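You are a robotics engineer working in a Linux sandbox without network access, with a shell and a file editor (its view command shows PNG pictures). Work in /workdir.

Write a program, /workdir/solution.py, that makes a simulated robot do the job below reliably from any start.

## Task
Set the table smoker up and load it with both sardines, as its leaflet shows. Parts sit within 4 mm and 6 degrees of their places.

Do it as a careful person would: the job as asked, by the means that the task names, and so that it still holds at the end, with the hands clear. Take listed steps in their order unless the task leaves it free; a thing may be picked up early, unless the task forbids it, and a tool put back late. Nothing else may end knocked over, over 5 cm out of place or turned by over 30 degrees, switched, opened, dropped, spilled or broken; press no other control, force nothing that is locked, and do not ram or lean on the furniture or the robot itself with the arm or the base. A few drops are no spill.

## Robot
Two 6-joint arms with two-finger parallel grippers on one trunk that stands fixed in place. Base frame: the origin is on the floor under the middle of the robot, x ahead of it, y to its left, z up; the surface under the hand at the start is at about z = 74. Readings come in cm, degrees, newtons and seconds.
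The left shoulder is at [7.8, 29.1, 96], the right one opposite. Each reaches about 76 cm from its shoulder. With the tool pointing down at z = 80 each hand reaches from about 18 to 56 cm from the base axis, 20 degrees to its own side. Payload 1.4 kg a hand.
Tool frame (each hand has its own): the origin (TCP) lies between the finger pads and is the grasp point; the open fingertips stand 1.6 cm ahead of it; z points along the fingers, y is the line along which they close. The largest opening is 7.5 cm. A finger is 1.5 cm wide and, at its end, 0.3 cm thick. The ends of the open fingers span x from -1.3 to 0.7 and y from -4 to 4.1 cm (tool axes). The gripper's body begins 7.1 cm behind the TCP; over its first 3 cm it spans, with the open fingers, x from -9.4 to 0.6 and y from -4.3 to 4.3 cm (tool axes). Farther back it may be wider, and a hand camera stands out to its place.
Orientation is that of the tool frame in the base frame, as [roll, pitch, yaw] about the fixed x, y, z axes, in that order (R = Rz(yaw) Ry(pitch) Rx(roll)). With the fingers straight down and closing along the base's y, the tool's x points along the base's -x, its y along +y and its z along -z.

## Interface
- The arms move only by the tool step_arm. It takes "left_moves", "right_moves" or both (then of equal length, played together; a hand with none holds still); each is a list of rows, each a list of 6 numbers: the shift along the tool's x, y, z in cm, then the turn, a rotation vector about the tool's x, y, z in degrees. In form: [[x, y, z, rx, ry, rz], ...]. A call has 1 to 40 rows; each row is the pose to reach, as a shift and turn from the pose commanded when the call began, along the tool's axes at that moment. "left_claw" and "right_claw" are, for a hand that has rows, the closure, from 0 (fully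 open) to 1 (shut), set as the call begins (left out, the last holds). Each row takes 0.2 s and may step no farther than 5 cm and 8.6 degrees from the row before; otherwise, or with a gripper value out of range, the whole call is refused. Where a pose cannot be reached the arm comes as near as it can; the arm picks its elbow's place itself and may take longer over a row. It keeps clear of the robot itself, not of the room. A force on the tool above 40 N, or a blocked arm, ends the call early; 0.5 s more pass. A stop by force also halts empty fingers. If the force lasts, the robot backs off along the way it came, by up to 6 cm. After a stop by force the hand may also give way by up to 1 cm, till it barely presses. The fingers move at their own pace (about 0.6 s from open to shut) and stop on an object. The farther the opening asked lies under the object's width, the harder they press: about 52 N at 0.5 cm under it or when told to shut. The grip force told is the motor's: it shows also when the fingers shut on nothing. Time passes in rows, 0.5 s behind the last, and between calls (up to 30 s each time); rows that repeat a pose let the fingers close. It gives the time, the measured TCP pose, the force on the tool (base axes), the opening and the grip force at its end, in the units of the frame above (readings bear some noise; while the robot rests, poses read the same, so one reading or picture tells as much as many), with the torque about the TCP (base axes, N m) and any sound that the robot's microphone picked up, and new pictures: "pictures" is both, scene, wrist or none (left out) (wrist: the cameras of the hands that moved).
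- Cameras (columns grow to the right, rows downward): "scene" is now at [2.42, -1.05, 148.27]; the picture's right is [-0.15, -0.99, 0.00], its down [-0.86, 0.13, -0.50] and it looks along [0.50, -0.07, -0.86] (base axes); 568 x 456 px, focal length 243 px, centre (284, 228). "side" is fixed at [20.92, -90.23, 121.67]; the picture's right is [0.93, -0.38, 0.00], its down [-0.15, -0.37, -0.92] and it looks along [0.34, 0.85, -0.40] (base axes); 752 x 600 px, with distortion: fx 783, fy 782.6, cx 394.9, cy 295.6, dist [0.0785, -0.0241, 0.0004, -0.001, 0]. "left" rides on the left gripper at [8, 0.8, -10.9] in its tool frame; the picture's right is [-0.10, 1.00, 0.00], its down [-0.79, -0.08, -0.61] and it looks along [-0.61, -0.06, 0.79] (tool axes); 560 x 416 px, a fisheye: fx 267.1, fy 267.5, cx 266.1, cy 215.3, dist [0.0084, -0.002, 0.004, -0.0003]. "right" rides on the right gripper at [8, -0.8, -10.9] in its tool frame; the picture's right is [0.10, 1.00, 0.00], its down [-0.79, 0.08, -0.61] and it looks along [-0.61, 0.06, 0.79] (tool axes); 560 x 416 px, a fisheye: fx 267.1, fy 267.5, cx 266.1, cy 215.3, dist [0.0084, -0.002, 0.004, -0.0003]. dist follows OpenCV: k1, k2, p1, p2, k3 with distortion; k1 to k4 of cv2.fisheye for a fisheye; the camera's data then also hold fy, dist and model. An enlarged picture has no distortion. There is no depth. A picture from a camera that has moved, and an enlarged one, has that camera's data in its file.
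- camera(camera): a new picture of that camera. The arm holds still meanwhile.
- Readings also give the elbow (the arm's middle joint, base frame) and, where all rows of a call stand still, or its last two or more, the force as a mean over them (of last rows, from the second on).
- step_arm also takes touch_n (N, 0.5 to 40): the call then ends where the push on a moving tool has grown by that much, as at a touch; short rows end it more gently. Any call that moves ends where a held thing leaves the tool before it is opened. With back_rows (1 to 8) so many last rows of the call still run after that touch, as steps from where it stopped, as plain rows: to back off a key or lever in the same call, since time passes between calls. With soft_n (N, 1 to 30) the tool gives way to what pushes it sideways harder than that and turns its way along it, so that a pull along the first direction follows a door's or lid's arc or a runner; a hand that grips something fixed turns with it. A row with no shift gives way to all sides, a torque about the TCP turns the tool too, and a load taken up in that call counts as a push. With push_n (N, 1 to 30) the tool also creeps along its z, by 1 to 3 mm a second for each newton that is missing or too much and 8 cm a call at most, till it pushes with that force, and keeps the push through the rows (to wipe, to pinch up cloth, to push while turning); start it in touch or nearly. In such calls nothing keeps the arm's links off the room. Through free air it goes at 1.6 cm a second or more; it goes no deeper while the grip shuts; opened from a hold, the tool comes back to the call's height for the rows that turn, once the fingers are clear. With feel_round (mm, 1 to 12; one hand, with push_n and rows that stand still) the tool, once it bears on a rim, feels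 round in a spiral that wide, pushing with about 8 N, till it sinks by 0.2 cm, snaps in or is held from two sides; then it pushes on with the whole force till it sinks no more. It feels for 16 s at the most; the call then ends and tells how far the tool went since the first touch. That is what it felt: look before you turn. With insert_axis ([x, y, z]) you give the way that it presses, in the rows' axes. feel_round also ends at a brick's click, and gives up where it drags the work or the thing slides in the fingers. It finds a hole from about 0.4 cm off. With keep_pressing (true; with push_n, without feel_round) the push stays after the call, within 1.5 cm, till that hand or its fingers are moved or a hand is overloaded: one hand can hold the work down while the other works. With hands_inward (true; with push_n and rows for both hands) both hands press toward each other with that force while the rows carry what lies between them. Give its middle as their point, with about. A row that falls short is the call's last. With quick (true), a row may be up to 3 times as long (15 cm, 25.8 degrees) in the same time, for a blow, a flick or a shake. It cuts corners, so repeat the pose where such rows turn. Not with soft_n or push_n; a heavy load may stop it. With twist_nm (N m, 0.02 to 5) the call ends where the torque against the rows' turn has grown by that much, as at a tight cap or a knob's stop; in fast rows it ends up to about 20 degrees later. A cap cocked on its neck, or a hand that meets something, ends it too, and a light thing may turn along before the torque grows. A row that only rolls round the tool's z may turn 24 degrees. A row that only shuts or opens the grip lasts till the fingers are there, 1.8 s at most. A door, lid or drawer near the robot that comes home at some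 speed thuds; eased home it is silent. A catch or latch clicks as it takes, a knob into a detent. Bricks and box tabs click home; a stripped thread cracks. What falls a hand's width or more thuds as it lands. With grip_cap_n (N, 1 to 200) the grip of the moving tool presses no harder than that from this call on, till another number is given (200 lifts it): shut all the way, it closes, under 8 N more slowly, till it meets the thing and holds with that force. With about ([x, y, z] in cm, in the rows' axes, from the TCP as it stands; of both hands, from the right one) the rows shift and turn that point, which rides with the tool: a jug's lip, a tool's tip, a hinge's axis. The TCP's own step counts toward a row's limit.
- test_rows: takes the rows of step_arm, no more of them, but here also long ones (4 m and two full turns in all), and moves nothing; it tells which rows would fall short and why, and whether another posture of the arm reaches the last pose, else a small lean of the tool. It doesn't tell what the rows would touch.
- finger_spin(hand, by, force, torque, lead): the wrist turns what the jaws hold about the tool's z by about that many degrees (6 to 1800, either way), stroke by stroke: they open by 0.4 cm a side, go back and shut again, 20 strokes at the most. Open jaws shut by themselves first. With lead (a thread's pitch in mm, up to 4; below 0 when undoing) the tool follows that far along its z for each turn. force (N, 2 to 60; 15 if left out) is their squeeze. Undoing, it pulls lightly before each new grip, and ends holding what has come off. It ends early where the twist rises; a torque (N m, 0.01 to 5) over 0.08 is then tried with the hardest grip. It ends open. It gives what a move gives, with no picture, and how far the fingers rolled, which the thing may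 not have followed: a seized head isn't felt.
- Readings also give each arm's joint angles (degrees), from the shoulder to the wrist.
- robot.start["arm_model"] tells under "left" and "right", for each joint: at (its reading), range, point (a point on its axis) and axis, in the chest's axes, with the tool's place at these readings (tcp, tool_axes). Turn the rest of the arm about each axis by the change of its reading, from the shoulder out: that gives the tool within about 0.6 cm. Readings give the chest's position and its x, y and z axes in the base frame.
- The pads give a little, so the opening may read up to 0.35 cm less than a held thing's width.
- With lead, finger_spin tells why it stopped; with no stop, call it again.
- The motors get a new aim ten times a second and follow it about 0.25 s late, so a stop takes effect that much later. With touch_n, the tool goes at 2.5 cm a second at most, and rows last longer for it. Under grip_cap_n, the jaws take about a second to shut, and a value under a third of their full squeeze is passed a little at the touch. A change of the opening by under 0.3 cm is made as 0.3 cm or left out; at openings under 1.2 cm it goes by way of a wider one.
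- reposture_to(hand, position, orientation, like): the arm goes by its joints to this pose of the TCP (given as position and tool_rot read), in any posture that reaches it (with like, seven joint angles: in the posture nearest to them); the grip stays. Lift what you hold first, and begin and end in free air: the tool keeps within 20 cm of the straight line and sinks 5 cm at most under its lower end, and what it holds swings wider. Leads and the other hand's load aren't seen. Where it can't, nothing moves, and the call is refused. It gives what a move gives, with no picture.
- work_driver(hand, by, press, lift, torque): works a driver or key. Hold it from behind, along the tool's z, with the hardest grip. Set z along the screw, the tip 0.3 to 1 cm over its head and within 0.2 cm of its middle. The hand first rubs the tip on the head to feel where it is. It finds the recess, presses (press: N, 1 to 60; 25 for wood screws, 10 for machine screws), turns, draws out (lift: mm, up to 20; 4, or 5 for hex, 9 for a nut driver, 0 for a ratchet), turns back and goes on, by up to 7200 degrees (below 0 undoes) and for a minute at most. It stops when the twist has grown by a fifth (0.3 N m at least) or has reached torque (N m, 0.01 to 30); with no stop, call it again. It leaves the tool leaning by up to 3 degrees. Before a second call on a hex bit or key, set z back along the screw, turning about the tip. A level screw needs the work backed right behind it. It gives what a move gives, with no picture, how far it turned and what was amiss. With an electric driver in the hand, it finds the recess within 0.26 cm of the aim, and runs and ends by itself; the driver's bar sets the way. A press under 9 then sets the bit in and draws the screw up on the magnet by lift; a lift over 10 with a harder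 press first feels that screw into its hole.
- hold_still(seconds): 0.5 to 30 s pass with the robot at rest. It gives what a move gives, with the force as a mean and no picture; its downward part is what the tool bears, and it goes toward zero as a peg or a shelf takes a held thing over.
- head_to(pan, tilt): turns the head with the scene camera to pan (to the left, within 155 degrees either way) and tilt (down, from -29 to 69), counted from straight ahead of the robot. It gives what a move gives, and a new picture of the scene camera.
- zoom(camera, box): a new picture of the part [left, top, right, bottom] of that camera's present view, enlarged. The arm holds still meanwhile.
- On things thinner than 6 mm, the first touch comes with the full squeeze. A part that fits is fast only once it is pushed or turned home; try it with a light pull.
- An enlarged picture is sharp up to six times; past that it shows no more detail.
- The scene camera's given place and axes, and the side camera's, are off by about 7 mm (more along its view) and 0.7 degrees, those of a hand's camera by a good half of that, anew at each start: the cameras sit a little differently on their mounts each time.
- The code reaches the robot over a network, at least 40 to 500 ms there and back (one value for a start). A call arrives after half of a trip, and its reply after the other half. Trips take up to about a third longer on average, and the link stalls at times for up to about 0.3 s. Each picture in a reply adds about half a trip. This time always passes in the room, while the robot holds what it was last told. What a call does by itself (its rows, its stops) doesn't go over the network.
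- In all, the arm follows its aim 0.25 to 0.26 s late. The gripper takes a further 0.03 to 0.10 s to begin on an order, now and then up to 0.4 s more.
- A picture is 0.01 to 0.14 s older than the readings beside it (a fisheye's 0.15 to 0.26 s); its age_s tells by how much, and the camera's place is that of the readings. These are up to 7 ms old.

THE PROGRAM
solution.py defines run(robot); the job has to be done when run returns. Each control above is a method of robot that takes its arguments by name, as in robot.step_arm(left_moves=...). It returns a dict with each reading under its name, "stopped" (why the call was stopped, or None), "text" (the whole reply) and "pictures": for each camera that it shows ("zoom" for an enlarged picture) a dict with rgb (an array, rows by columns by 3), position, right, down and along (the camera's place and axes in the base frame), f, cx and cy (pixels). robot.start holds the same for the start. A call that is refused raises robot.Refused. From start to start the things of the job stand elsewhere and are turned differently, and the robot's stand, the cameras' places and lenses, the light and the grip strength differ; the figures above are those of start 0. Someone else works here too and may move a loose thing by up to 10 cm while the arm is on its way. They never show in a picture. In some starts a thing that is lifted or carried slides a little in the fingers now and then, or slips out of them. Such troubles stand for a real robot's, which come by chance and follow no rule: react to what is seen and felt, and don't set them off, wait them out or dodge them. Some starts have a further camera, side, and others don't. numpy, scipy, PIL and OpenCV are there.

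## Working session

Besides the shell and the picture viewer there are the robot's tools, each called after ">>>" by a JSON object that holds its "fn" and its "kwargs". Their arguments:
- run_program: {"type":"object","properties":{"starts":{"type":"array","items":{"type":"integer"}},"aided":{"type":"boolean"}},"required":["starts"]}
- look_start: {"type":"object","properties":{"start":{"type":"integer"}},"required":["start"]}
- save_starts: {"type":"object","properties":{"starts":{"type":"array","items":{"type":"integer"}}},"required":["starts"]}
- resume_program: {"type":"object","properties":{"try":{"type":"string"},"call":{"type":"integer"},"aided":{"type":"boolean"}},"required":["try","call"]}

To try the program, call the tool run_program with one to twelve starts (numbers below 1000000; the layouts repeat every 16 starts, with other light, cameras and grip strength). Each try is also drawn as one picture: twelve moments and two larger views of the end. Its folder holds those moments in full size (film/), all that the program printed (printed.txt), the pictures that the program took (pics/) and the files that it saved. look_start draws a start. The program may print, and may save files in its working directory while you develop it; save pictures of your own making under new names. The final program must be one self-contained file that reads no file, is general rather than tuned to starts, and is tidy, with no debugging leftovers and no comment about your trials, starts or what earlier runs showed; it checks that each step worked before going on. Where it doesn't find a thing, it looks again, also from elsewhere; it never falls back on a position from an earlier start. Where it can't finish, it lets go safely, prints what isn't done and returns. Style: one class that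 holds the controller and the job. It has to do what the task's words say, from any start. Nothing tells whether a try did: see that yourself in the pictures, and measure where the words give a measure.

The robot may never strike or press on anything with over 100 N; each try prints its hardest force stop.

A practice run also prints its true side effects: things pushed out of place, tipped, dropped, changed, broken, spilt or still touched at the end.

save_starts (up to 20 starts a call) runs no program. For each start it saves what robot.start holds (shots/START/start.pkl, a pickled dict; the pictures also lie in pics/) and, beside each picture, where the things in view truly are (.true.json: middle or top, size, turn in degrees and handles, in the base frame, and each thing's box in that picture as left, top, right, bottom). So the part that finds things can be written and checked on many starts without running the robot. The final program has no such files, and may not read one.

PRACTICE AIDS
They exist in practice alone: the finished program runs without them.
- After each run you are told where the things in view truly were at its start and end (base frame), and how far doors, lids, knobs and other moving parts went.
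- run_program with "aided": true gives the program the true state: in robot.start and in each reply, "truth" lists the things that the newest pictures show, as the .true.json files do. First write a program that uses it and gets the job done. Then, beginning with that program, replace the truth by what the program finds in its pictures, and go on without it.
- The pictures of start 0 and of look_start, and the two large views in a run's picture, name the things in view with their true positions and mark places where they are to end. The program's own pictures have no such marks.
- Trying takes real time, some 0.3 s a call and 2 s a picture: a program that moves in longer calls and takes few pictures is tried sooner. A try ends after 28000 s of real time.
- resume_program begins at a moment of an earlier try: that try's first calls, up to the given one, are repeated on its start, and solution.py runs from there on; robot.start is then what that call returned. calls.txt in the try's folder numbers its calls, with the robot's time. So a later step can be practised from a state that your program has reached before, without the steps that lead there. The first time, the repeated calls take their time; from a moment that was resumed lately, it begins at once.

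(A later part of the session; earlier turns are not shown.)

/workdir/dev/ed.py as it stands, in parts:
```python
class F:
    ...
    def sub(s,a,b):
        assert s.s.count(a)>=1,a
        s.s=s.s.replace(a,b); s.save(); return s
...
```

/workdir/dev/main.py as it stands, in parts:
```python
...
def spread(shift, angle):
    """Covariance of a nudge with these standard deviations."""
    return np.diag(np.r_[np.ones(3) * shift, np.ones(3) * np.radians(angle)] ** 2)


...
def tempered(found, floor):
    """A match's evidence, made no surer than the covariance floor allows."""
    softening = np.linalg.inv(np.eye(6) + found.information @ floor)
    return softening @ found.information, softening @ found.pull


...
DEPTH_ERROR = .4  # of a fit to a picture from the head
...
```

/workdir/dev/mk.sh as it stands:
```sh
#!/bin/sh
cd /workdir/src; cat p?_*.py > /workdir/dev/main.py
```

```bash
cd /workdir; sed -n 1,420p src/p5_job.py
```

```text
# ---------------------------------------------------------------- the job

PARTS = ('stand', 'pan', 'lid', 'plate', 'burner', 'tray', 'sardine 1', 'sardine 2', 'rack', 'cup')
LEAST_SHARE = {'stand': .55, 'pan': .55, 'lid': .8, 'plate': .8, 'burner': .72, 'tray': .75, 'sardine': .68, 'rack': .6, 'cup': .6}
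SQUEEZE, SMALL = {'sardine': 4, 'cup': 14}, ('sardine', 'cup')
HOVER, TRAY_FLOOR = 1, .4
DEPTH_ERROR = .4  # of a fit to a picture from the head
HALVES = [(19, 74, -8, 46), (19, 74, -48, 8)]
LOOKOUTS = [(hand, tool((x, side * y, 97), 180, lean), (x - 14, x + 20, side * y - 24, side * y + 24))
            for hand, side in zip(HANDS, (1, -1)) for x, y, lean in ((38, 20, 0), (50, 18, 20))]
PARKED = {'left': tool((28, 38, 97)), 'right': tool((28, -38, 97))}
WEIGHT = {'stand': 11, 'burner': 1.2, 'pan': 4.5, 'cup': .3, 'plate': 2.3, 'rack': 1, 'sardine': .3, 'lid': 4}
GIVE = np.degrees(.01) / np.array([80, 80, 80, 10, 10, 10])  # degrees that a joint yields to one N cm
SAG, FRICTION = np.array([0, -.2, -.1, 0, 0, 0]), np.array([.38, 1.45, .95, .85, .8, .58])
STICTION = np.array([.08, .2, .28, .2, .1, .1])
JOINT_RANGE = np.array([[-140, -20, 19, -87.5, -87.5, -117.5], [140, 110, 170, 87.5, 87.5, 117.5]])
FINGERTIPS = np.array([(.1, 0, 1.2), (-2, 0, 1.2), (.1, 1.5, 1.2), (.1, -1.5, 1.2), (.1, 0, -.5)])
TURN_WEIGHT = 7  # the miss in cm that counts as much as a radian
RESTING_LEAD, LONGEST_LEAD = 7, 7.6  # an aim much farther ahead of the tool makes the arm count as blocked
SEARCH = ((0, 0), (0, 0), (.2, 0), (-.2, 0), (0, .2), (0, -.2), (0, 0))
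ROUNDS, MOST_TROUBLES, MOST_REPEATS = 50, 20, 5
Hold = namedtuple('Hold', 'name hand grasp origin lag')


class SmokerJob:
    """Keeps a Kalman filter over the poses of cameras, hands and parts, steers the soft arms by it, and does the job.
    A RuntimeError ends an attempt at a step; the step is then planned anew from what the cameras show."""

    def __init__(self, robot):
        self.robot = robot
        self.parent, self.local, self.given = {}, {}, {}
        frames = ('scene', 'left', 'right', 'left camera', 'right camera') + PARTS
        self.slot = {name: slice(6 * index, 6 * index + 6) for index, name in enumerate(frames)}
        self.covariance = np.zeros((6 * len(frames),) * 2)
        self.opening, self.command, self.lag, self.lag_covariance = {}, {}, {}, {}
        self.unsure, self.lost = set(), set(PARTS)
        self.done, self.flips, self.shunned, self.placings = [], [0, 180], [], dict.fromkeys(STEPS, 0)
        self.hold = self.scene = self.ground = None
        self.note(robot.start)
        self.put('scene', None, EYE, spread((.7, .7, 1.2), .8))
        for hand in HANDS:
            self.put(hand, None, EYE, spread(.6, 3))
            self.put(hand + ' camera', hand, EYE, spread(.35, .4))
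            self.given[hand + ' camera'] = inv(self.given[hand]) @ camera_pose(robot.start['pictures'][hand])
            self.command[hand] = self.given[hand]
            self.lag[hand] = np.c_[SAG, FRICTION]
            self.lag_covariance[hand] = np.array([np.diag([.6, .2 * friction]) ** 2 for friction in FRICTION])

    # ------------------------------------------------------------ where things are

    def put(self, name, parent, T, covariance):
        """Starts a frame afresh at T in its parent (None: the room)."""
        self.parent[name], self.local[name] = parent, T
        self.covariance[self.slot[name]] = self.covariance[:, self.slot[name]] = 0
        self.doubt(name, covariance)

    def doubt(self, name, covariance):
        self.covariance[self.slot[name], self.slot[name]] += covariance

    def base(self, name):
        return self.world(self.parent[name]) @ self.given.get(name, EYE)

    def world(self, name):
        return EYE if name is None else self.base(name) @ self.local[name]

    def layout(self):
        return {name: self.world(name) for name in PARTS if name in self.local}

    def chain(self, name):
        """A frame and all that it rides on."""
        return [] if name is None else [name] + self.chain(self.parent.get(name))

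    def holder(self, name):
        return next((link for link in self.chain(name) if link in HANDS), None)

    def group(self, name):
        """The parts that ride on a frame, with the frame itself if it is a part."""
        return [part for part in self.layout() if name in self.chain(part)]

    def relative(self, viewer, name):
        """A frame's pose as seen from another, and how nudges of all frames act on it."""
        T, effect = self.world(name), np.zeros((6, len(self.covariance)))
        for sign, frame in ((1, name), (-1, viewer)):
            for link in self.chain(frame):
                effect[:, self.slot[link]] += sign * lever(T[:3, 3] - self.world(link)[:3, 3]) @ both(self.base(link))
        return inv(self.world(viewer)) @ T, both(self.world(viewer)).T @ effect

    def uncertainty(self, viewer, name):
        effect = self.relative(viewer, name)[1]
        return effect @ self.covariance @ effect.T

    def learn(self, viewer, name, information, pull):
        """Takes in evidence on the nudge of a frame's pose as seen from another."""
        effect = self.relative(viewer, name)[1]
        gain = self.covariance @ effect.T @ np.linalg.inv(np.eye(6) + information @ effect @ self.covariance @ effect.T)
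        for frame in self.local:
            self.local[frame] = nudge(self.local[frame], gain[self.slot[frame]] @ pull)
        self.covariance -= gain @ information @ effect @ self.covariance
        self.covariance = (self.covariance + self.covariance.T) / 2

    def lay_flat(self, name, level):
        """Takes in that a part lies flat at this level in its parent."""
        T = self.local[name]
        information = np.diag([0, 0, 1 / .02, 1 / .002, 1 / .002, 0]) ** 2
        self.learn(self.parent[name], name, information, information @ between(T, flat(*T[:2, 3], level, heading(T))))

    def leeway(self, name):
        """How a part may have moved unnoticed, as a covariance in its parent."""
        if name in HANDS:
            return spread(.3, .6)
        if self.parent[name] in HANDS:
            arm = lever(self.local[name][:3, 3])
            roll, swivel = 2 if kind(name) == 'sardine' else .3, .3 if self.opening[self.parent[name]] < 1 else 1.5
            return arm @ spread((.3, .02, .3), (roll, 3, swivel)) @ arm.T
        if name in self.unsure or (kind(name) == 'sardine' and self.parent[name] and name not in self.done):
            return spread(.3, (3, 3, 2))
        play = .2 if self.parent[name] else 1
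        return spread((.4 * play, .4 * play, 0), (0, 0, 3 * play * (kind(name) not in ROUND)))

    # ------------------------------------------------------------ looking

    def note(self, reply):
        for hand in HANDS:
            if hand + '_position' in reply:
                T = pose(reply[hand + '_position'], Rotation.from_euler('xyz', reply[hand + '_tool_rot'], degrees=True).as_matrix())
                if hand in self.local:
                    step = between(self.given[hand], T)
                    way, angle = np.linalg.norm(step[:3]), np.degrees(np.linalg.norm(step[3:]))
                    moved = min(1., 5 * way)
                    self.doubt(hand, spread(.05 * moved + .012 * way + .004 * angle, .15 * moved + .025 * way + .015 * angle))
                    for name in self.layout():
                        if self.parent[name] == hand:
                            self.doubt(name, .002 * moved * self.leeway(name))
                self.given[hand], self.opening[hand] = T, reply[hand + '_opening']
        return reply

    def observe(self, camera, picture, focus):
        """Fits all that a picture shows. Gives for each part in view how well it fits, 1 being enough. Those in focus
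        are also searched for where they may have been moved to, and are noted as lost or as found."""
        eye, hand, edges = inv(self.world(camera)), camera.split()[0], with_edges(picture)
        shown = [name for name, T in self.layout().items() if in_view(picture, apply(eye @ T, SKELETON[kind(name)])).mean() > .15]
        shown.sort(key=lambda name: np.linalg.norm((eye @ self.world(name))[:3, 3]) + 50 * (name in focus) + 50 * (name in self.unsure))
        held = [name for name in shown if self.holder(name)]
        standing, shares = [name for name in shown if name not in held], {}
        if hand in HANDS:
            for name in held:
                shares[name] = self.fit(camera, edges, [name], [name] * (name in focus))
            if held:
                cover = [apply(self.relative(camera, name)[0], SKELETON[kind(name)]) for name in held]
                edges = with_edges(picture, np.vstack(cover))
            else:
                self.sight_fingers(hand, edges)
            steady = [name for name in standing if name not in self.unsure]
            if len(steady) > 1:
                self.fit(camera, edges, steady, [hand])
        for name in standing:
            suspects = [name, hand] if name in self.done and hand in HANDS else [name]
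            shares[name] = self.fit(camera, edges, [name], suspects * (name in focus))
        if hand not in HANDS:
            for name in held:
                shares[name] = self.fit(camera, edges, [name], [self.holder(name), name] * (name in focus))
        shares = {name: share / LEAST_SHARE[kind(name)] for name, share in shares.items() if share is not None}
        self.lost |= {name for name in focus if shares.get(name, 1) < .65}
        self.lost -= {name for name in focus if shares.get(name, 0) > 1}
        return shares

    def fit(self, camera, picture, members, suspects):
        """Fits parts to a picture as one body and takes in the result. If they fit much better with the suspect
        frames shifted, those are taken to have moved. Gives the share of edges found, or None if too few show."""
        name, eye = members[0], inv(self.world(camera))
        blockers = [(gripper_shape(self.opening[hand]), eye @ self.world(hand), .15 if camera.startswith(hand) else .5) for hand in HANDS]
        blockers += [(shape, eye @ T, .5) for hand in HANDS if not camera.startswith(hand) for shape, T in arm_shapes(hand, self.world(hand))]
        blockers += [(SHAPES[kind(other)], eye @ T, .08) for other, T in self.layout().items() if other not in members]
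        shapes = [(SHAPES[kind(member)], self.relative(name, member)[0]) for member in members]
        T, effect = self.relative(camera, name)
        if kind(name) == 'sardine' and len(members) == 1:
            picture = with_edges(picture, picture['cover'], np.linalg.norm(T[:3, 3]))
        sight = np.r_[T[:3, 3] / np.linalg.norm(T[:3, 3]), 0, 0, 0]
        depth = DEPTH_ERROR ** 2 * np.outer(sight, sight) * (camera == 'scene')
        expected = effect @ self.covariance @ effect.T + spread(.05, .3) + depth
        least = min(LEAST_SHARE[kind(member)] for member in members)
        found, moved = match(picture, shapes, T, expected, blockers), 0
        if found.count < 30:
            return None
        if suspects and found.count > 60:
            leeway = sum(effect[:, self.slot[frame]] @ self.leeway(frame) @ effect[:, self.slot[frame]].T for frame in suspects)
            for scale, margin in ((1, .08), (12, .15)):
                if found.share < least or (scale == 1 and len(members) == 1 and name != 'rack'):
                    looser = match(picture, shapes, T, expected + scale * leeway, blockers)
                    if looser.score * min(1, looser.count / found.count) > found.score + margin and looser.share > .9 * least:
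                        found, moved = looser, scale
        if found.share > .75 * least:
            for frame in suspects:
                self.doubt(frame, moved * self.leeway(frame))
            floor = spread(.12, .5) if len(members) > 1 else spread(.03, .25) if camera == 'scene' else spread(.02, .12)
            self.learn(camera, name, *tempered(found, floor + depth))
        return found.share if found.count > 60 else None

    def sight_fingers(self, hand, picture):
        camera = hand + ' camera'
        found = match(picture, [(fingers_shape(self.opening[hand]), EYE)], self.relative(camera, hand)[0], self.uncertainty(camera, hand))
        if found.share > .5:
            self.learn(camera, hand, *tempered(found, spread(.05, .5)))

    def look(self, hand, *focus):
        return self.observe(hand + ' camera', self.robot.camera(camera=hand)['pictures'][hand], focus)

    def enlarge(self, points):
        """A picture of these points of the room from the scene camera."""
        pixels = project(self.scene, apply(inv(self.world('scene')), points))
        size = np.array(self.scene['rgb'].shape[1::-1])
        low, high = np.clip(pixels.min(0), 0, size - 30), np.clip(pixels.max(0) + 1, 30, size)
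        return self.robot.zoom(camera='scene', box=[int(edge) for edge in np.r_[low, high]])['pictures']['zoom']

    def close_up(self, parts):
        points = np.vstack([apply(T, SKELETON[kind(name)]) for name, T in parts])
        return self.enlarge(np.vstack([points + shift for shift in mirrored([(3, 3, 0)])]))

    def inspect(self, *focus):
        """Looks at these parts closely with the scene camera."""
        return self.observe('scene', self.close_up([(name, self.world(name)) for name in focus]), focus)

    def overview(self, region):
        return self.enlarge([(x, y, TABLE) for x in region[:2] for y in region[2:]])

    def viewpoints(self):
        """A camera and its pictures of regions of the table: first from the head, then from the free hands."""
        yield 'scene', [(self.overview(region), region) for region in HALVES]
        for hand, place, region in LOOKOUTS:
            if not self.group(hand):
                self.park(HANDS[hand == 'left'])
                self.travel(hand, place)
                picture = self.robot.camera(camera=hand)['pictures'][hand]
                self.observe(hand + ' camera', picture, [])
                yield hand + ' camera', [(picture, region)]

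    def find(self):
        """Searches for the lost parts, each with what it bears."""
        for camera, pictures in self.viewpoints():
            eye = self.world(camera)
            views = [(with_edges(picture), *from_above(picture, eye, region), region) for picture, region in pictures]
            for search_for in (self.find_flat, self.find_askew, self.find_toppled):
                for name in PARTS:
                    if name in self.lost and not self.holder(name):
                        search_for(name, camera, eye, views)
            if all(map(self.holder, self.lost)):
                return
        if self.lost != {'tray'} or self.ground is None:
            raise RuntimeError('not found: ' + ', '.join(sorted(self.lost)))

    def members(self, name):
        return [(SHAPES[kind(part)], self.relative(name, part)[0]) for part in self.group(name)] or [(SHAPES[kind(name)], EYE)]

    def offers(self, name, eye, views, level, loose, things=(), stance=EYE):
        """Likely poses of a part as seen from eye, the best first, each with the picture that shows it."""
        what, members = kind(name), [(shape, stance @ T) for shape, T in self.members(name)]
        blockers = [(SHAPES[other], inv(eye) @ T, .08) for other, T in things]
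        step, yaws = .4 if what in HEADINGS else .8, range(0, HEADINGS.get(what, 180) if stance is EYE else 360, 5)
        found = [(match(picture, members, inv(eye) @ T, turned(loose + spread(.3, .3), inv(eye)), blockers), picture)
                 for picture, view, above, region in views for T in candidates(view, above, region, members, level, step, yaws)]
        found.sort(key=lambda entry: -entry[0].share)
        return [(fit.pose @ stance, picture) for fit, picture in found if fit.share > LEAST_SHARE[what] - .1]

    def underneath(self, T, *ignored):
        """The parts that are known to stand where T is."""
        return {name for name, place in self.layout().items() if not (self.holder(name) or name in self.lost or name in ignored)
                and (np.abs(apply(inv(place), T[:3, 3])[:2]) < HALF_SIZE[kind(name)] + .5).all()}

    def find_flat(self, name, camera, eye, views):
        """Searches for a part lying flat on the table, or a fish on the tray."""
        what, group = kind(name), self.group(name)
        loose = spread((.5, .5, .05), (.3, .3, 3 * (what not in ROUND)))
        for seen, picture in self.offers(name, eye, views, TABLE, loose):
            eye = self.world(camera)
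            T = eye @ seen
            covered = self.underneath(T, *group)
            if covered - ({'tray'} if what == 'sardine' else set()):
                continue
            level = TABLE + TRAY_FLOOR * bool(covered)
            T = flat(*(T[:2, 3] + (eye[:2, 3] - T[:2, 3]) * (level - T[2, 3]) / (eye[2, 3] - T[2, 3])), level, heading(T))
            if len(group) > 1 and abs(heading(inv(self.world(name)) @ T)) > 90:
                T = T @ flat(yaw=180)
            picture = self.close_up([(name, T)]) if camera == 'scene' else picture
            if what == 'sardine':
                edges, wide = with_edges(picture), turned(4 * loose, inv(eye))
                fits = [match(edges, self.members(name), inv(eye) @ T @ flat(yaw=flip), wide) for flip in (0, 180)]
                T = eye @ max(fits, key=lambda fit: fit.score).pose
            doubt = spread((.7, .7, .03), (.1, .1, 3 * (what not in ROUND)))
            if self.confirm(name, camera, picture, flat(*T[:2, 3], level, heading(T)), doubt, False):
                return

    def find_askew(self, name, camera, eye, views):
        """Searches for a part that was let go or seated, lying in any way on other things near there."""
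        if name in self.unsure or self.parent.get(name):
            last, loose = self.world(name), spread((.5, .5, 1.2), (7, 7, 3 * (kind(name) not in ROUND)))
            for seen, picture in self.offers(name, eye, views, max(last[2, 3], TABLE + .7), loose, self.around(name)):
                T = self.world(camera) @ seen
                if np.linalg.norm(T[:2, 3] - last[:2, 3]) < 10:
                    if self.confirm(name, camera, self.close_up([(name, T)]) if camera == 'scene' else picture, T, loose, True):
                        return

    def find_toppled(self, name, camera, eye, views):
        """Searches for a round part that has fallen on its side."""
        if name in ROUND:
            loose = spread((.5, .5, .25), (2, 2, 5))
            for seen, picture in self.offers(name, eye, views, TABLE, loose, self.around(name), tipped(name, 90)):
                T = self.world(camera) @ seen
                if self.confirm(name, camera, self.close_up([(name, T)]) if camera == 'scene' else picture, T, loose, True):
                    return

    def around(self, name):
        """The other things that are known to stand on the table."""
        return others(self.layout(), *self.group(name), *self.lost, *filter(self.holder, self.layout()))

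    def confirm(self, name, camera, picture, T, covariance, unsure):
        """Takes a part to be at T if the picture bears that out."""
        before, was_unsure = (self.parent.get(name), self.local.get(name)), set(self.unsure)
        self.put(name, None, T, covariance)
        (self.unsure.add if unsure else self.unsure.discard)(name)
        shares = self.observe(camera, picture, [name])
        if max(shares.get(part, 0) for part in self.group(name)) > 1:
            self.lost -= set(self.group(name))
            return True
        if before[1] is None:
            del self.local[name], self.parent[name]
        else:
            self.put(name, *before, covariance)
        self.unsure = was_unsure
        return False

    # ------------------------------------------------------------ moving

    def sag(self, hand, q):
        """How far the joints yield to the load at these angles."""
        if self.hold is None or self.parent[self.hold.name] != hand:
            return np.zeros(6)
        heights = [(forward(hand, q + step) @ self.local[self.hold.name])[2, 3] for step in np.vstack([np.zeros(6), np.eye(6)])]
        return -WEIGHT[kind(self.hold.name)] * GIVE * np.degrees(np.array(heights[1:]) - heights[0])

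    def drive(self, hand, route):
        """Leads the joints along a route of readings. Each joint's aim is set beyond its goal by its sag and its
        friction, and both are learnt from where the moves end. A long lead is eased off at the end; friction then holds."""
        start, aim = joints(hand, self.given[hand])[:6], joints(hand, self.command[hand])[:6]
        lag, aims, way, last = self.lag[hand], [], np.zeros(6), start.copy()
        for q in route:
            moving = np.abs(q - last) > .03
            way[moving], last[moving] = np.sign(q - last)[moving], q[moving]
            lead = lag[:, 0] + way * lag[:, 1] - self.sag(hand, q)
            step = between(forward(hand, q), forward(hand, q + lead))
            length = max(np.linalg.norm(step[:3]), .7 * np.degrees(np.linalg.norm(step[3:])))
            aim = np.where((way != 0) | (len(route) > 6), q + lead * min(1, LONGEST_LEAD / length), aim)
            aims.append(aim)
        self.send(hand, aims + [aim, aim - .8 * way * lag[:, 1]] * int(length > RESTING_LEAD))
        end = joints(hand, self.given[hand])[:6]
        far, short = np.abs(end - start)[1:4].sum(), aim - end + self.sag(hand, end)
        for j, covariance in enumerate(self.lag_covariance[hand]):
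            covariance += np.diag([.05 + (.012 if j in (1, 2, 3) else .004) * far, .01 + .002 * far]) ** 2
            if way[j]:
                seen = np.array([1, way[j]])
                gain = covariance @ seen / (seen @ covariance @ seen + STICTION[j] ** 2)
                lag[j] += gain * (short[j] - seen @ lag[j])
                covariance -= np.outer(gain, seen @ covariance)
        lag[:, 1] = np.clip(lag[:, 1], .55 * FRICTION, 1.6 * FRICTION)

    def send(self, hand, aims):
        """Commands these joint angles one after another, in rows short enough."""
        poses = [self.command[hand]]
        for aim in aims:
            start, step = poses[-1], between(poses[-1], forward(hand, np.clip(aim, *JOINT_RANGE)))
            count = int(max(np.linalg.norm(step[:3]) / 4.5, np.degrees(np.linalg.norm(step[3:])) / 8)) + 1
            poses += [nudge(start, step * (index + 1) / count) for index in range(count)]
        poses = poses[1:] + poses[-1:]
        for first in range(0, len(poses), 40):
            steps = [between(EYE, inv(self.command[hand]) @ T) for T in poses[first:first + 40]]
            rows = [[float(value) for value in np.r_[step[:3], np.degrees(step[3:])]] for step in steps]
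            reply = self.note(self.robot.step_arm(**{hand + '_moves': rows}))
            self.command[hand] = poses[first:first + 40][-1]
            if reply['stopped']:
                self.command[hand] = self.given[hand]
                self.lag_covariance[hand][:, 0, 0] += 1
                if 'left the tool' in reply['stopped'] and self.group(hand):
                    self.drop()
                raise RuntimeError(f"the {hand} hand was stopped: {reply['stopped']}")

    def grip(self, hand, opening, squeeze=200):
        rows = [[0.] * 6] * (10 if squeeze < 200 else 4)
        closure = float(np.clip(1 - opening / 7.5, 0, 1))
        self.note(self.robot.step_arm(**{hand + '_moves': rows, hand + '_claw': closure}, grip_cap_n=squeeze))

    def move(self, hand, *goals, pace=2.0):
        """Takes the true tool through these poses, easing in and out of each."""
        route, start = [], self.world(hand)
        for goal in goals:
            route += [within_reach(hand, T @ inv(self.local[hand])) for T in eased(start, goal, pace)]
            start = goal
        self.drive(hand, route)

    def travel(self, hand, goal):
        """Goes up, across just high enough to clear everything, and down to goal."""
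        start, load = self.world(hand), self.group(hand)
        points = np.vstack([hull(self.opening[hand])] + [apply(inv(start) @ self.world(name), SKELETON[kind(name)]) for name in load])
        across = np.array(eased(flat(z=-start[2, 3]) @ start, flat(z=-goal[2, 3]) @ goal, 2))
        swept, things = apply(across, points), others(self.layout(), *load)
        strays = [apply(self.world(part), SKELETON[kind(part)])[:, 2].max() - TABLE for name in self.lost - set(load) for part in self.group(name)]
        unknown = max(strays + [TALLEST])
        if load and not strays:
            unknown *= beyond(swept, self.ground) > 2
        berth = 2.2 + 2 * np.sqrt(self.uncertainty(None, hand)[2, 2])
        height = max(min(start[2, 3], goal[2, 3]), TABLE + berth - (swept[..., 2] - unknown).min())
        while room(swept + [0, 0, height], things).min() < berth:
            height += .5
        self.move(hand, *(flat(z=max(0, height - T[2, 3])) @ T for T in (start, goal)), goal, pace=2.0 if load else 3.0)

    def park(self, hand):
        """Takes a hand out of the way. The last bit goes by reposture_to, after which its command is known for sure."""
        if self.command[hand] is not PARKED[hand]:
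            if self.scene is not None:
                self.travel(hand, PARKED[hand])
```

```bash
cd /workdir; sed -n 421,830p src/p5_job.py
```

```text
            orientation = Rotation.from_matrix(PARKED[hand][:3, :3]).as_euler('xyz', degrees=True)
            self.note(self.robot.reposture_to(hand=hand, position=PARKED[hand][:3, 3].tolist(), orientation=orientation.tolist()))
            self.command[hand], self.lag[hand][:, 0] = PARKED[hand], SAG

    def miss(self, frame, points, goal):
        """How far points of a frame are from where they would be with the frame at goal."""
        return apply(goal, points) - apply(self.world(frame), points)

    def is_near(self, frame, points, goal, sideways, upright=np.inf):
        shifts = self.miss(frame, points, goal)
        return np.linalg.norm(shifts[:, :2], axis=1).max() < sideways and abs(shifts[:, 2].mean()) < upright and np.ptp(shifts[:, 2]) < 2.6 * upright

    def trim(self, frame, points, goal, upright_weight):
        """Shifts points of a hand or its load toward goal by a small step, turning only joints that are worth their stiction.
        Tells whether they followed."""
        hand, shifts, weights = self.holder(frame), self.miss(frame, points, goal), np.array([1, 1, upright_weight])
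        riding = apply(inv(self.given[hand]) @ self.world(frame), points)
        q = joints(hand, self.given[hand])[:6]
        now, *stepped = (forward(hand, q + step) for step in np.vstack([np.zeros(6), .01 * np.eye(6)]))
        effects = [np.r_[((apply(T, riding) - apply(now, riding)) * weights).ravel(), TURN_WEIGHT * between(now, T)[3:]] for T in stepped]
        slope = np.vstack([np.transpose(effects) / .01, .04 * np.eye(6)])
        wanted = np.r_[(shifts * weights).ravel(), TURN_WEIGHT * between(self.world(frame), goal)[3:], np.zeros(6)]
        plans = []
        for used in map(np.array, itertools.product((False, True), repeat=6)):
            if used.any():
                step = np.zeros(6)
                step[used] = np.linalg.lstsq(slope[:, used], wanted, rcond=None)[0]
                beyond = (np.abs(np.clip(q + step, *(JOINT_RANGE + [[1.5], [-1.5]])) - q - step)[used] ** 2).sum()
                plans.append((((slope @ step - wanted) ** 2).sum() + .5 * ((slope * STICTION)[:, used] ** 2).sum() + beyond, step))
        step = min(plans, key=lambda plan: plan[0])[1]
        self.drive(hand, [q + step * share for share in (.3, .7, 1)])
        return (slope @ step) @ slope @ (joints(hand, self.given[hand])[:6] - q) > .2 * ((slope @ step) ** 2).sum()

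    def steer(self, frame, points, goal, watch, sideways):
        """Brings points of a hand or its load to goal() by the arm's readings, till watch() no longer shows a miss.
        Where they don't follow, it stops pushing."""
        hand, stalls = self.holder(frame), 0
        for _ in range(3):
            for _ in range(7):
                if self.is_near(frame, points, goal(), sideways, .3) or stalls == 3:
                    break
                if not stalls:
                    lag = self.lag[hand].copy()
                stalls = 0 if self.trim(frame, points, goal(), sideways / .3) else stalls + 1
            if stalls == 3:
                self.relax(hand, lag)
            watch()
            if self.is_near(frame, points, goal(), 1.3 * sideways, .4) or stalls == 3:
                break
        if not self.is_near(frame, points, goal(), 1, 1):
            raise RuntimeError(f'the {hand} hand does not get where it should')

    def relax(self, hand, lag):
        """Takes the push out of a hand that has met something, and goes back to the lag known before that."""
        self.lag[hand], q = lag, joints(hand, self.given[hand])[:6]
        self.send(hand, [q + lag[:, 0] - self.sag(hand, q)])

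    def lower(self, frame, points, above, level, sideways):
        """Lowers points of a hand or its load bit by bit to above(level), keeping them in line. Ends early on contact."""
        hand = self.holder(frame)
        aim, waited, stalls = np.inf, 0, 0
        while True:
            height = -self.miss(frame, points, above(0))[:, 2].mean()
            in_line = self.is_near(frame, points, above(0), sideways) or waited == 2
            stalls = (stalls + 1) * (height > aim + .25)
            if not stalls:
                lag = self.lag[hand].copy()
            if height < level + .15 or stalls == 3 or (in_line and height > aim + .7):
                self.lag[hand] = lag
                return height
            if in_line or aim == np.inf:
                aim = min(aim, height)
                aim -= np.clip(aim - level, .3, .6) * in_line
            waited = (waited + 1) * (not in_line)
            self.trim(frame, points, above(aim), .6)

    # ------------------------------------------------------------ handling

    def pick(self, name, hand, grasp):
        """Shuts the hand on a part, watching all the way down that the part stays where it was."""
        what, planned = kind(name), self.world(name)

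        def above(height):
            return flat(z=height) @ self.world(name) @ grasp.pose

        def watch():
            self.look(hand, name)
            if name in self.lost or np.linalg.norm(self.miss(name, SKELETON[what], planned), axis=1).max() > 3:
                raise RuntimeError(f'the {name} is not where it was')

        wide, things = min(grasp.opening + 1, 7.5), others(self.layout(), name)
        opening = wide if (room(apply(above(0), hull(wide)), things) > BERTH + .15).all() else grasp.opening
        tight = [height for height in np.arange(0, 5, .2) if room(apply(above(height), hull(opening)), things).min() < .45]
        top = max([grasp.depth - .3] + tight)
        self.travel(hand, above(7))
        self.grip(hand, opening)
        watch()
        self.move(hand, above(top + 1.3), pace=1.2)
        watch()
        for _ in range(3):
            self.steer(hand, FINGERTIPS, lambda: above(top + .8), watch, .2)
            if self.lower(hand, FINGERTIPS, above, .05, .22) < .45:
                break
        else:
            raise RuntimeError(f'the fingers do not get round the {name}')
        watch()
        self.hold = Hold(name, hand, grasp, self.world(name), self.lag[hand].copy())
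        self.grip(hand, 0, SQUEEZE.get(what, 200))
        if not self.is_gripping():
            raise RuntimeError(f'the fingers shut to {self.opening[hand]} cm on the {name}')

    def is_gripping(self):
        width = self.hold.grasp.width
        return max(width - .7, .1) < self.opening[self.hold.hand] < width + .4

    def lift(self, name, hand, grasp, height=3.5):
        """Picks a part and takes it up; between the pads it is squared up."""
        self.pick(name, hand, grasp)
        step, square = between(EYE, inv(grasp.pose) @ self.relative(name, hand)[0]), grasp.width < 1
        T = inv(grasp.pose @ nudge(EYE, step * [1, 0, 1, kind(name) == 'sardine', 1, not square]))
        arm, roll = lever(T[:3, 3]), 2 if kind(name) in ('pan', 'sardine') else .7
        self.put(name, hand, T, arm @ spread((.15, .05, .15), (roll, 2, .6 if square else 2)) @ arm.T)
        self.unsure.discard(name)
        self.change_load(hand, name)
        self.move(hand, flat(z=height) @ self.world(hand), pace=height / 4)
        self.watch_load()

    def change_load(self, hand, name):
        """Notes that an arm bends differently as it takes up a part or is rid of it."""
        self.lag_covariance[hand][1:5, 0, 0] += .1
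        self.doubt(hand, min(WEIGHT[kind(name)] / 4, 1) * self.leeway(hand))

    def watch_load(self, support=None):
        """Looks at the load and at what it is to stand on. A small load, which is easily hidden, is told by its width."""
        name, hand = self.hold[:2]
        self.look(hand, name, *self.chain(support))
        if not self.is_gripping() or (name in self.lost and kind(name) not in SMALL):
            raise RuntimeError(f'the {name} is not in the hand as it was')
        if support:
            self.inspect(name, *self.chain(support))
        self.lost.discard(name)
        if support in self.lost:
            raise RuntimeError(f'the {support} is not where it was')

    def seat(self, place, from_afar):
        """Takes the load to its place in its support, lining it up above each narrow passage on the way.
        Where it catches, it is drawn up and tried again a little to one side."""
        name, hand = self.hold[:2]
        what = kind(name)
        (support, _, gates, clearance, _, bias), foot, shift = SEATS[what], FOOT[what], (0, 0)
        bottom, deep_enough = (0, .7 * gates[-1]) if gates[-1] else (.12, 1.2)

        def above(height):
            return flat(-bias, 0, height) @ self.world(support) @ place @ flat(*shift)

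        def watch():
            self.watch_load(support)

        def heights():
            return -self.miss(name, foot, above(0))[:, 2]

        def passes(gate, level):
            hover = gate + (1 if gate else .6)
            if heights().min() < hover - 1:
                self.move(hand, flat(z=hover - heights().min()) @ self.world(hand), pace=.6)
                watch()
            self.steer(name, foot, lambda: above(hover), watch, .55 * clearance)
            self.lower(name, foot, above, max(gate - 1, level), .65 * clearance)
            watch()
            if heights().max() > max(gate - .45, deep_enough):
                return False
            return gate - 1 < level or self.lower(name, foot, above, level, .65 * clearance) < level + 1

        if from_afar:
            self.travel(hand, above(gates[0] + 3) @ inv(self.local[name]))
            watch()
            self.move(hand, above(gates[0] + 1.6) @ inv(self.local[name]), pace=1)
        watch()
        for attempt, shift in enumerate(SEARCH):
            ahead = [gate for gate in gates if gate < heights().max() + .45] or gates[-1:]
            shift = np.multiply(shift, heights().max() > deep_enough)
            if all(passes(gate, level) for gate, level in zip(ahead, [*np.add(ahead[1:], .8), bottom])):
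                if self.is_near(name, foot.mean(0)[None], above(0), .18 + .03 * attempt):
                    break
        if heights().max() > 2:
            raise RuntimeError(f'the {name} does not go into its seat')
        self.placings[name] += 1
        self.let_go(support)

    def put_down(self, goal):
        """Stands the load on the table."""
        name, hand = self.hold[:2]
        self.travel(hand, flat(z=4) @ goal @ inv(self.local[name]))
        for height in (2, 1):
            self.look(hand, name)
            self.inspect(name)
            self.move(hand, flat(z=height) @ goal @ inv(self.local[name]), pace=1)
        self.lower(name, FOOT[kind(name)], lambda height: flat(z=height) @ goal, -.1, .4)
        self.let_go()

    def release(self):
        """Lowers the load, if there still is one, till it stands on something, and lets go."""
        hand, start = self.hold.hand, self.world(self.hold.hand)
        try:
            if self.group(hand) and not self.is_gripping():
                self.drop()
            elif self.group(hand) and self.hold.name != 'stand':
                self.lower(hand, FINGERTIPS, lambda height: flat(z=height - 8) @ start, 0, 1)
        finally:
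            self.let_go()

    def drop(self):
        """Takes the load to have slipped out and fallen."""
        name = self.hold.name
        T = fallen(kind(name), self.world(name), others(self.layout(), *self.group(name)))
        self.put(name, None, T, spread((1, 1, .4), 4))
        self.unsure.add(name)
        self.lost.add(name)

    def let_go(self, support=None):
        """Takes all push out of the hand, opens it, draws it up clear of the part and looks how that lies.
        The lag that was learnt while dragging the stand is forgotten."""
        (name, hand, grasp, _, lag), self.hold = self.hold, None
        if self.parent[name] == hand:
            T, upright = self.relative(support, name)[0], kind(name) in ROUND
            doubt = self.uncertainty(support, name) + spread(.12, 3 if upright else 1.2)
            self.put(name, support, flat(*T[:3, 3], heading(T)) if upright else T, doubt)
        self.unsure.add(name)
        try:
            self.relax(hand, lag if name == 'stand' else self.lag[hand])
        finally:
            self.grip(hand, min(max(grasp.opening, self.opening[hand] + .6), 7.5))
        self.change_load(hand, name)
        self.move(hand, flat(z=2.5) @ self.world(hand), flat(z=5.5) @ self.world(hand), pace=1.2)
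        self.look(hand, name)

    def can_carry_off(self):
        """Whether the load is held and nothing is in its way upward."""
        name, hand = self.hold[:2]
        swept = apply(self.world(name), SKELETON[kind(name)]) + np.arange(1, 9, .25)[:, None, None] * [0, 0, 1]
        free = room(swept, others(self.layout(), *self.group(name))).min() > .15
        return free and name != 'stand' and self.parent[name] == hand and self.is_gripping()

    # ------------------------------------------------------------ the steps

    def arrange(self):
        """One move toward a stand that the arms reach well: a slide, held by its ring just off the table, or else a
        neighbour put aside. Tells whether there was one to make."""
        layout = self.layout()
        cost, route = best_slide(layout, self.done, self.ground, self.flips)
        neighbour = cost > CRAMPED and clearing(layout, self.done, self.ground, self.flips, cost)
        if neighbour:
            self.shift(*neighbour)
            return True
        hand, grasp, route = stroke(layout, self.done, route, self.shunned)
        if route:
            self.lift('stand', hand, grasp, HOVER)
            for goal in route:
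                self.move(hand, flat(z=HOVER) @ goal @ grasp.pose, pace=.8)
                self.watch_load()
            self.lower(hand, FINGERTIPS, lambda height: flat(z=height) @ route[-1] @ grasp.pose, -.2, 1)
            self.let_go()
        return bool(route)

    def shift(self, name, plan):
        if plan.cost == np.inf:
            raise RuntimeError(f'no hand can move the {name}')
        self.lift(name, plan.hand, plan.grasp)
        self.put_down(plan.goal)

    def step(self, name):
        """Takes a part to its seat, or makes a move that has to come before that."""
        layout, what = self.layout(), kind(name)
        support, loose = SEATS[what].support, self.parent[name] is None
        if what in ROUND and tilt(layout[name]) > 60:
            return self.shift(name, righting(name, layout, self.ground, self.shunned))
        if name == 'sardine 1' and loose and 'sardine 2' not in self.done:
            self.flips = list(outlook(layout, self.done, layout['stand'][None], [0, 180])[1])
        goal = seat_pose(name, layout, self.flips[0] * (what == 'sardine'))
        plan = transfer(name, layout, goal, rise(name), self.ground, self.shunned)
        sideways, _, _, angle = self.offset(name)
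        from_afar = sideways > 1.6 or angle > 15
        if from_afar and loose and (name == 'pan' or name == 'burner' and plan.cost > 2) and self.arrange():
            return
        if from_afar and plan.cost > DETOUR + 1:
            first = stopover(name, layout, goal, self.ground, self.shunned)
            if first.cost + TOLL < plan.cost:
                return self.shift(name, first)
        if not from_afar and plan.cost == np.inf:
            plan = transfer(name, {**layout, name: self.nearest_seat(name)}, goal, 0, self.ground, self.shunned)
        if plan.cost == np.inf:
            raise RuntimeError(f'no hand reaches the {name} and its seat')
        self.lift(name, plan.hand, plan.grasp, 3.5 if from_afar else .5)
        self.seat(inv(layout[support]) @ plan.goal, from_afar)

    def nearest_seat(self, name):
        seats = [seat_pose(name, self.layout(), flip) for flip in (self.flips if kind(name) == 'sardine' else (0, 180))]
        return min(seats, key=lambda T: abs(heading(inv(T) @ self.world(name))))

    def offset(self, name):
        """How far a part is from its seat: sideways, in height, in tilt and in heading."""
        T = inv(self.nearest_seat(name)) @ self.world(name)
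        return np.linalg.norm(T[:2, 3]), abs(T[2, 3]), tilt(T), abs(heading(T)) * (kind(name) not in ROUND)

    def seated(self, name):
        sideways = min(.2 + .04 * self.placings[name], .39)
        if name in self.done:
            sideways = sideways + .07 if kind(name) == 'sardine' else .45
        return (np.array(self.offset(name)) < (sideways, SEATS[kind(name)].slack, 5.5, 4.5)).all()

    def still_seated(self, name):
        """A part that seems to have left its seat is looked at anew: as lying flat, then as lying in any way."""
        for askew in (set(), {name}):
            if self.seated(name):
                return True
            self.unsure |= askew
            self.doubt(name, 25 * self.leeway(name))
            self.inspect(*self.chain(name))
        return False

    def locate(self):
        """Checks where the parts are that nothing covers, and searches for those that are not there."""
        if self.scene is None:
            self.scene = self.note(self.robot.head_to(pan=0, tilt=56))['pictures']['scene']
            self.given['scene'] = camera_pose(self.scene)
        else:
            fits = [self.observe('scene', self.overview(region), []) for region in HALVES]
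            for name in filter(self.is_exposed, self.layout()):
                if name in self.lost | self.unsure or max(shares.get(name, 0) for shares in fits) < 1:
                    fit = self.inspect(*self.chain(name)).get(name)
                    if fit is not None:
                        (self.lost.add if fit < (.7 if self.parent[name] else 1) else self.lost.discard)(name)
            self.lost = set(filter(self.is_exposed, self.lost))
        if self.lost:
            self.find()
            for hand in HANDS:
                self.park(hand)

    def is_exposed(self, name):
        covered = name in self.done and name != 'pan' and kind(name) != kind(max(self.done, key=STEPS.index))
        return not covered and not self.holder(name)

    def take_stock(self):
        """Frees the hands and takes them out of the way, looks where everything is, and judges what is done."""
        if self.hold and not self.can_carry_off():
            self.release()
        for hand in HANDS:
            self.park(hand)
        self.locate()
        if self.hold:
            name, hand, grasp, origin, _ = self.hold
            self.put_down(resting_place(name, self.layout(), self.ground, hand, grasp._replace(pose=inv(self.local[name])), origin))
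            return self.take_stock()
        if self.ground is None:
            self.ground = known_table(self.layout())
        self.done = [name for name in self.done if not self.is_exposed(name) or self.still_seated(name)]
        for name in self.to_do()[:1]:
            support, level, _, _, slack, _ = SEATS[kind(name)]
            if name in self.unsure and self.offset(name)[0] < 1.6:
                if self.parent[name] != support:
                    self.put(name, support, self.relative(support, name)[0], self.uncertainty(support, name))
                self.settle(name, level, slack)
                self.inspect(*self.chain(name))
            if self.parent[name] == support and name not in self.unsure | self.lost and self.seated(name):
                self.done.append(name)
        for name in self.unsure & {name for name in PARTS if self.parent[name] is None}:
            self.settle(name, TABLE + TRAY_FLOOR * ('tray' in self.underneath(self.world(name))), .6)

    def settle(self, name, level, slack):
        """Takes a part that was let go as lying flat at this level, if it looks so."""
        foot = FOOT[kind(name)]
        heights = apply(self.local[name], foot)[:, 2] - foot[:, 2] - level
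        if (tilt(self.local[name]) < 4.5 if kind(name) in ROUND else np.ptp(heights) < .55) and abs(heights.mean()) < slack:
            self.lay_flat(name, level)
            self.unsure.discard(name)

    def to_do(self):
        return [name for name in STEPS if name not in self.done]

    def give_up(self):
        """Puts down what is held where it came from, takes the hands away and tells what is not done."""
        actions = [lambda: self.hold and self.can_carry_off() and self.put_down(self.hold.origin), lambda: self.hold and self.release()]
        for action in actions + [lambda hand=hand: self.park(hand) for hand in HANDS]:
            try:
                action()
            except (RuntimeError, self.robot.Refused) as trouble:
                print(trouble)
        print('Not done:', ', '.join(self.to_do()) or 'the last check')

    def run(self):
        troubles = []
        for _ in range(ROUNDS):
            try:
                self.take_stock()
                if not self.to_do():
                    return print('The smoker is set up and loaded.')
                self.step(self.to_do()[0])
            except (RuntimeError, self.robot.Refused) as trouble:
                print(trouble)
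                self.shunned += [(hand, self.world(hand)) for hand in HANDS]
                troubles.append(str(trouble))
                if len(troubles) == MOST_TROUBLES or troubles.count(troubles[-1]) == MOST_REPEATS:
                    break
        self.give_up()


def run(robot):
    SmokerJob(robot).run()
```

```bash
cd /workdir; cp -r src src_bak9; cat dev/ed.py; cat > dev/_e.py <<'EOF'
from ed import F
f = F(5)
f.sub("DEPTH_ERROR = .4  # of a fit to a picture from the head\n", "")
f.sub("""        sight = np.r_[T[:3, 3] / np.linalg.norm(T[:3, 3]), 0, 0, 0]
        depth = DEPTH_ERROR ** 2 * np.outer(sight, sight) * (camera == 'scene')
        expected = effect @ self.covariance @ effect.T + spread(.05, .3) + depth
""", """        expected = effect @ self.covariance @ effect.T + spread(.05, .3)
""")
f.sub("spread(.03, .25) if camera == 'scene'", "spread((.03, .03, .3), .25) if camera == 'scene'")
f.sub("tempered(found, floor + depth)", "tempered(found, floor)")
EOF
cd dev; python _e.py; sh mk.sh; diff /tmp/main_old.py main.py
```

```text
class F:
    def __init__(s,n): import glob; s.p=glob.glob('/workdir/src/p%d_*.py'%n)[0] if isinstance(n,int) else n; s.s=open(s.p).read()
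    def sub(s,a,b):
        assert s.s.count(a)>=1,a
        s.s=s.s.replace(a,b); s.save(); return s
    def cut(s,a,b,new):
        i=s.s.index(a); j=s.s.index(b,i) if b else len(s.s); s.s=s.s[:i]+new+s.s[j:]; s.save(); return s
    def save(s): open(s.p,'w').write(s.s)
256c256
<     'cup': Shape(circles=[(2.25, 0), (2.25, 2), (2.12, 2), (2.12, 1.7)], rods=[upright(2.25, 0, 2)],
---
>     'cup': Shape(circles=[(2.25, 0), (2.25, 2), (2.12, 2), (2.12, 1.95)], rods=[upright(2.25, 0, 2)],
325c325
<     """From points to the shape; zero inside it."""
---
>     """From points to the shape; zero inside it and, as hands come from above, under its boxes."""
328c328,329
<         low, high = np.sort(box, axis=0)
---
>         low, high = np.sort(np.array(box, float), axis=0)
>         low[2] = -np.inf
882c883
< LEAST_SHARE = {'stand': .55, 'pan': .55, 'lid': .8, 'plate': .8, 'burner': .72, 'tray': .75, 'sardine': .68, 'rack': .6, 'cup': .65}
---
> LEAST_SHARE = {'stand': .55, 'pan': .55, 'lid': .8, 'plate': .8, 'burner': .72, 'tray': .75, 'sardine': .68, 'rack': .6, 'cup': .6}
1055c1056,1057
<         expected, least = effect @ self.covariance @ effect.T + spread(.05, .3), min(LEAST_SHARE[kind(member)] for member in members)
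---
>         expected = effect @ self.covariance @ effect.T + spread(.05, .3)
>         least = min(LEAST_SHARE[kind(member)] for member in members)
1062c1064
<                 if found.share < least or (scale == 1 and len(members) == 1):
---
>                 if found.share < least or (scale == 1 and len(members) == 1 and name != 'rack'):
```

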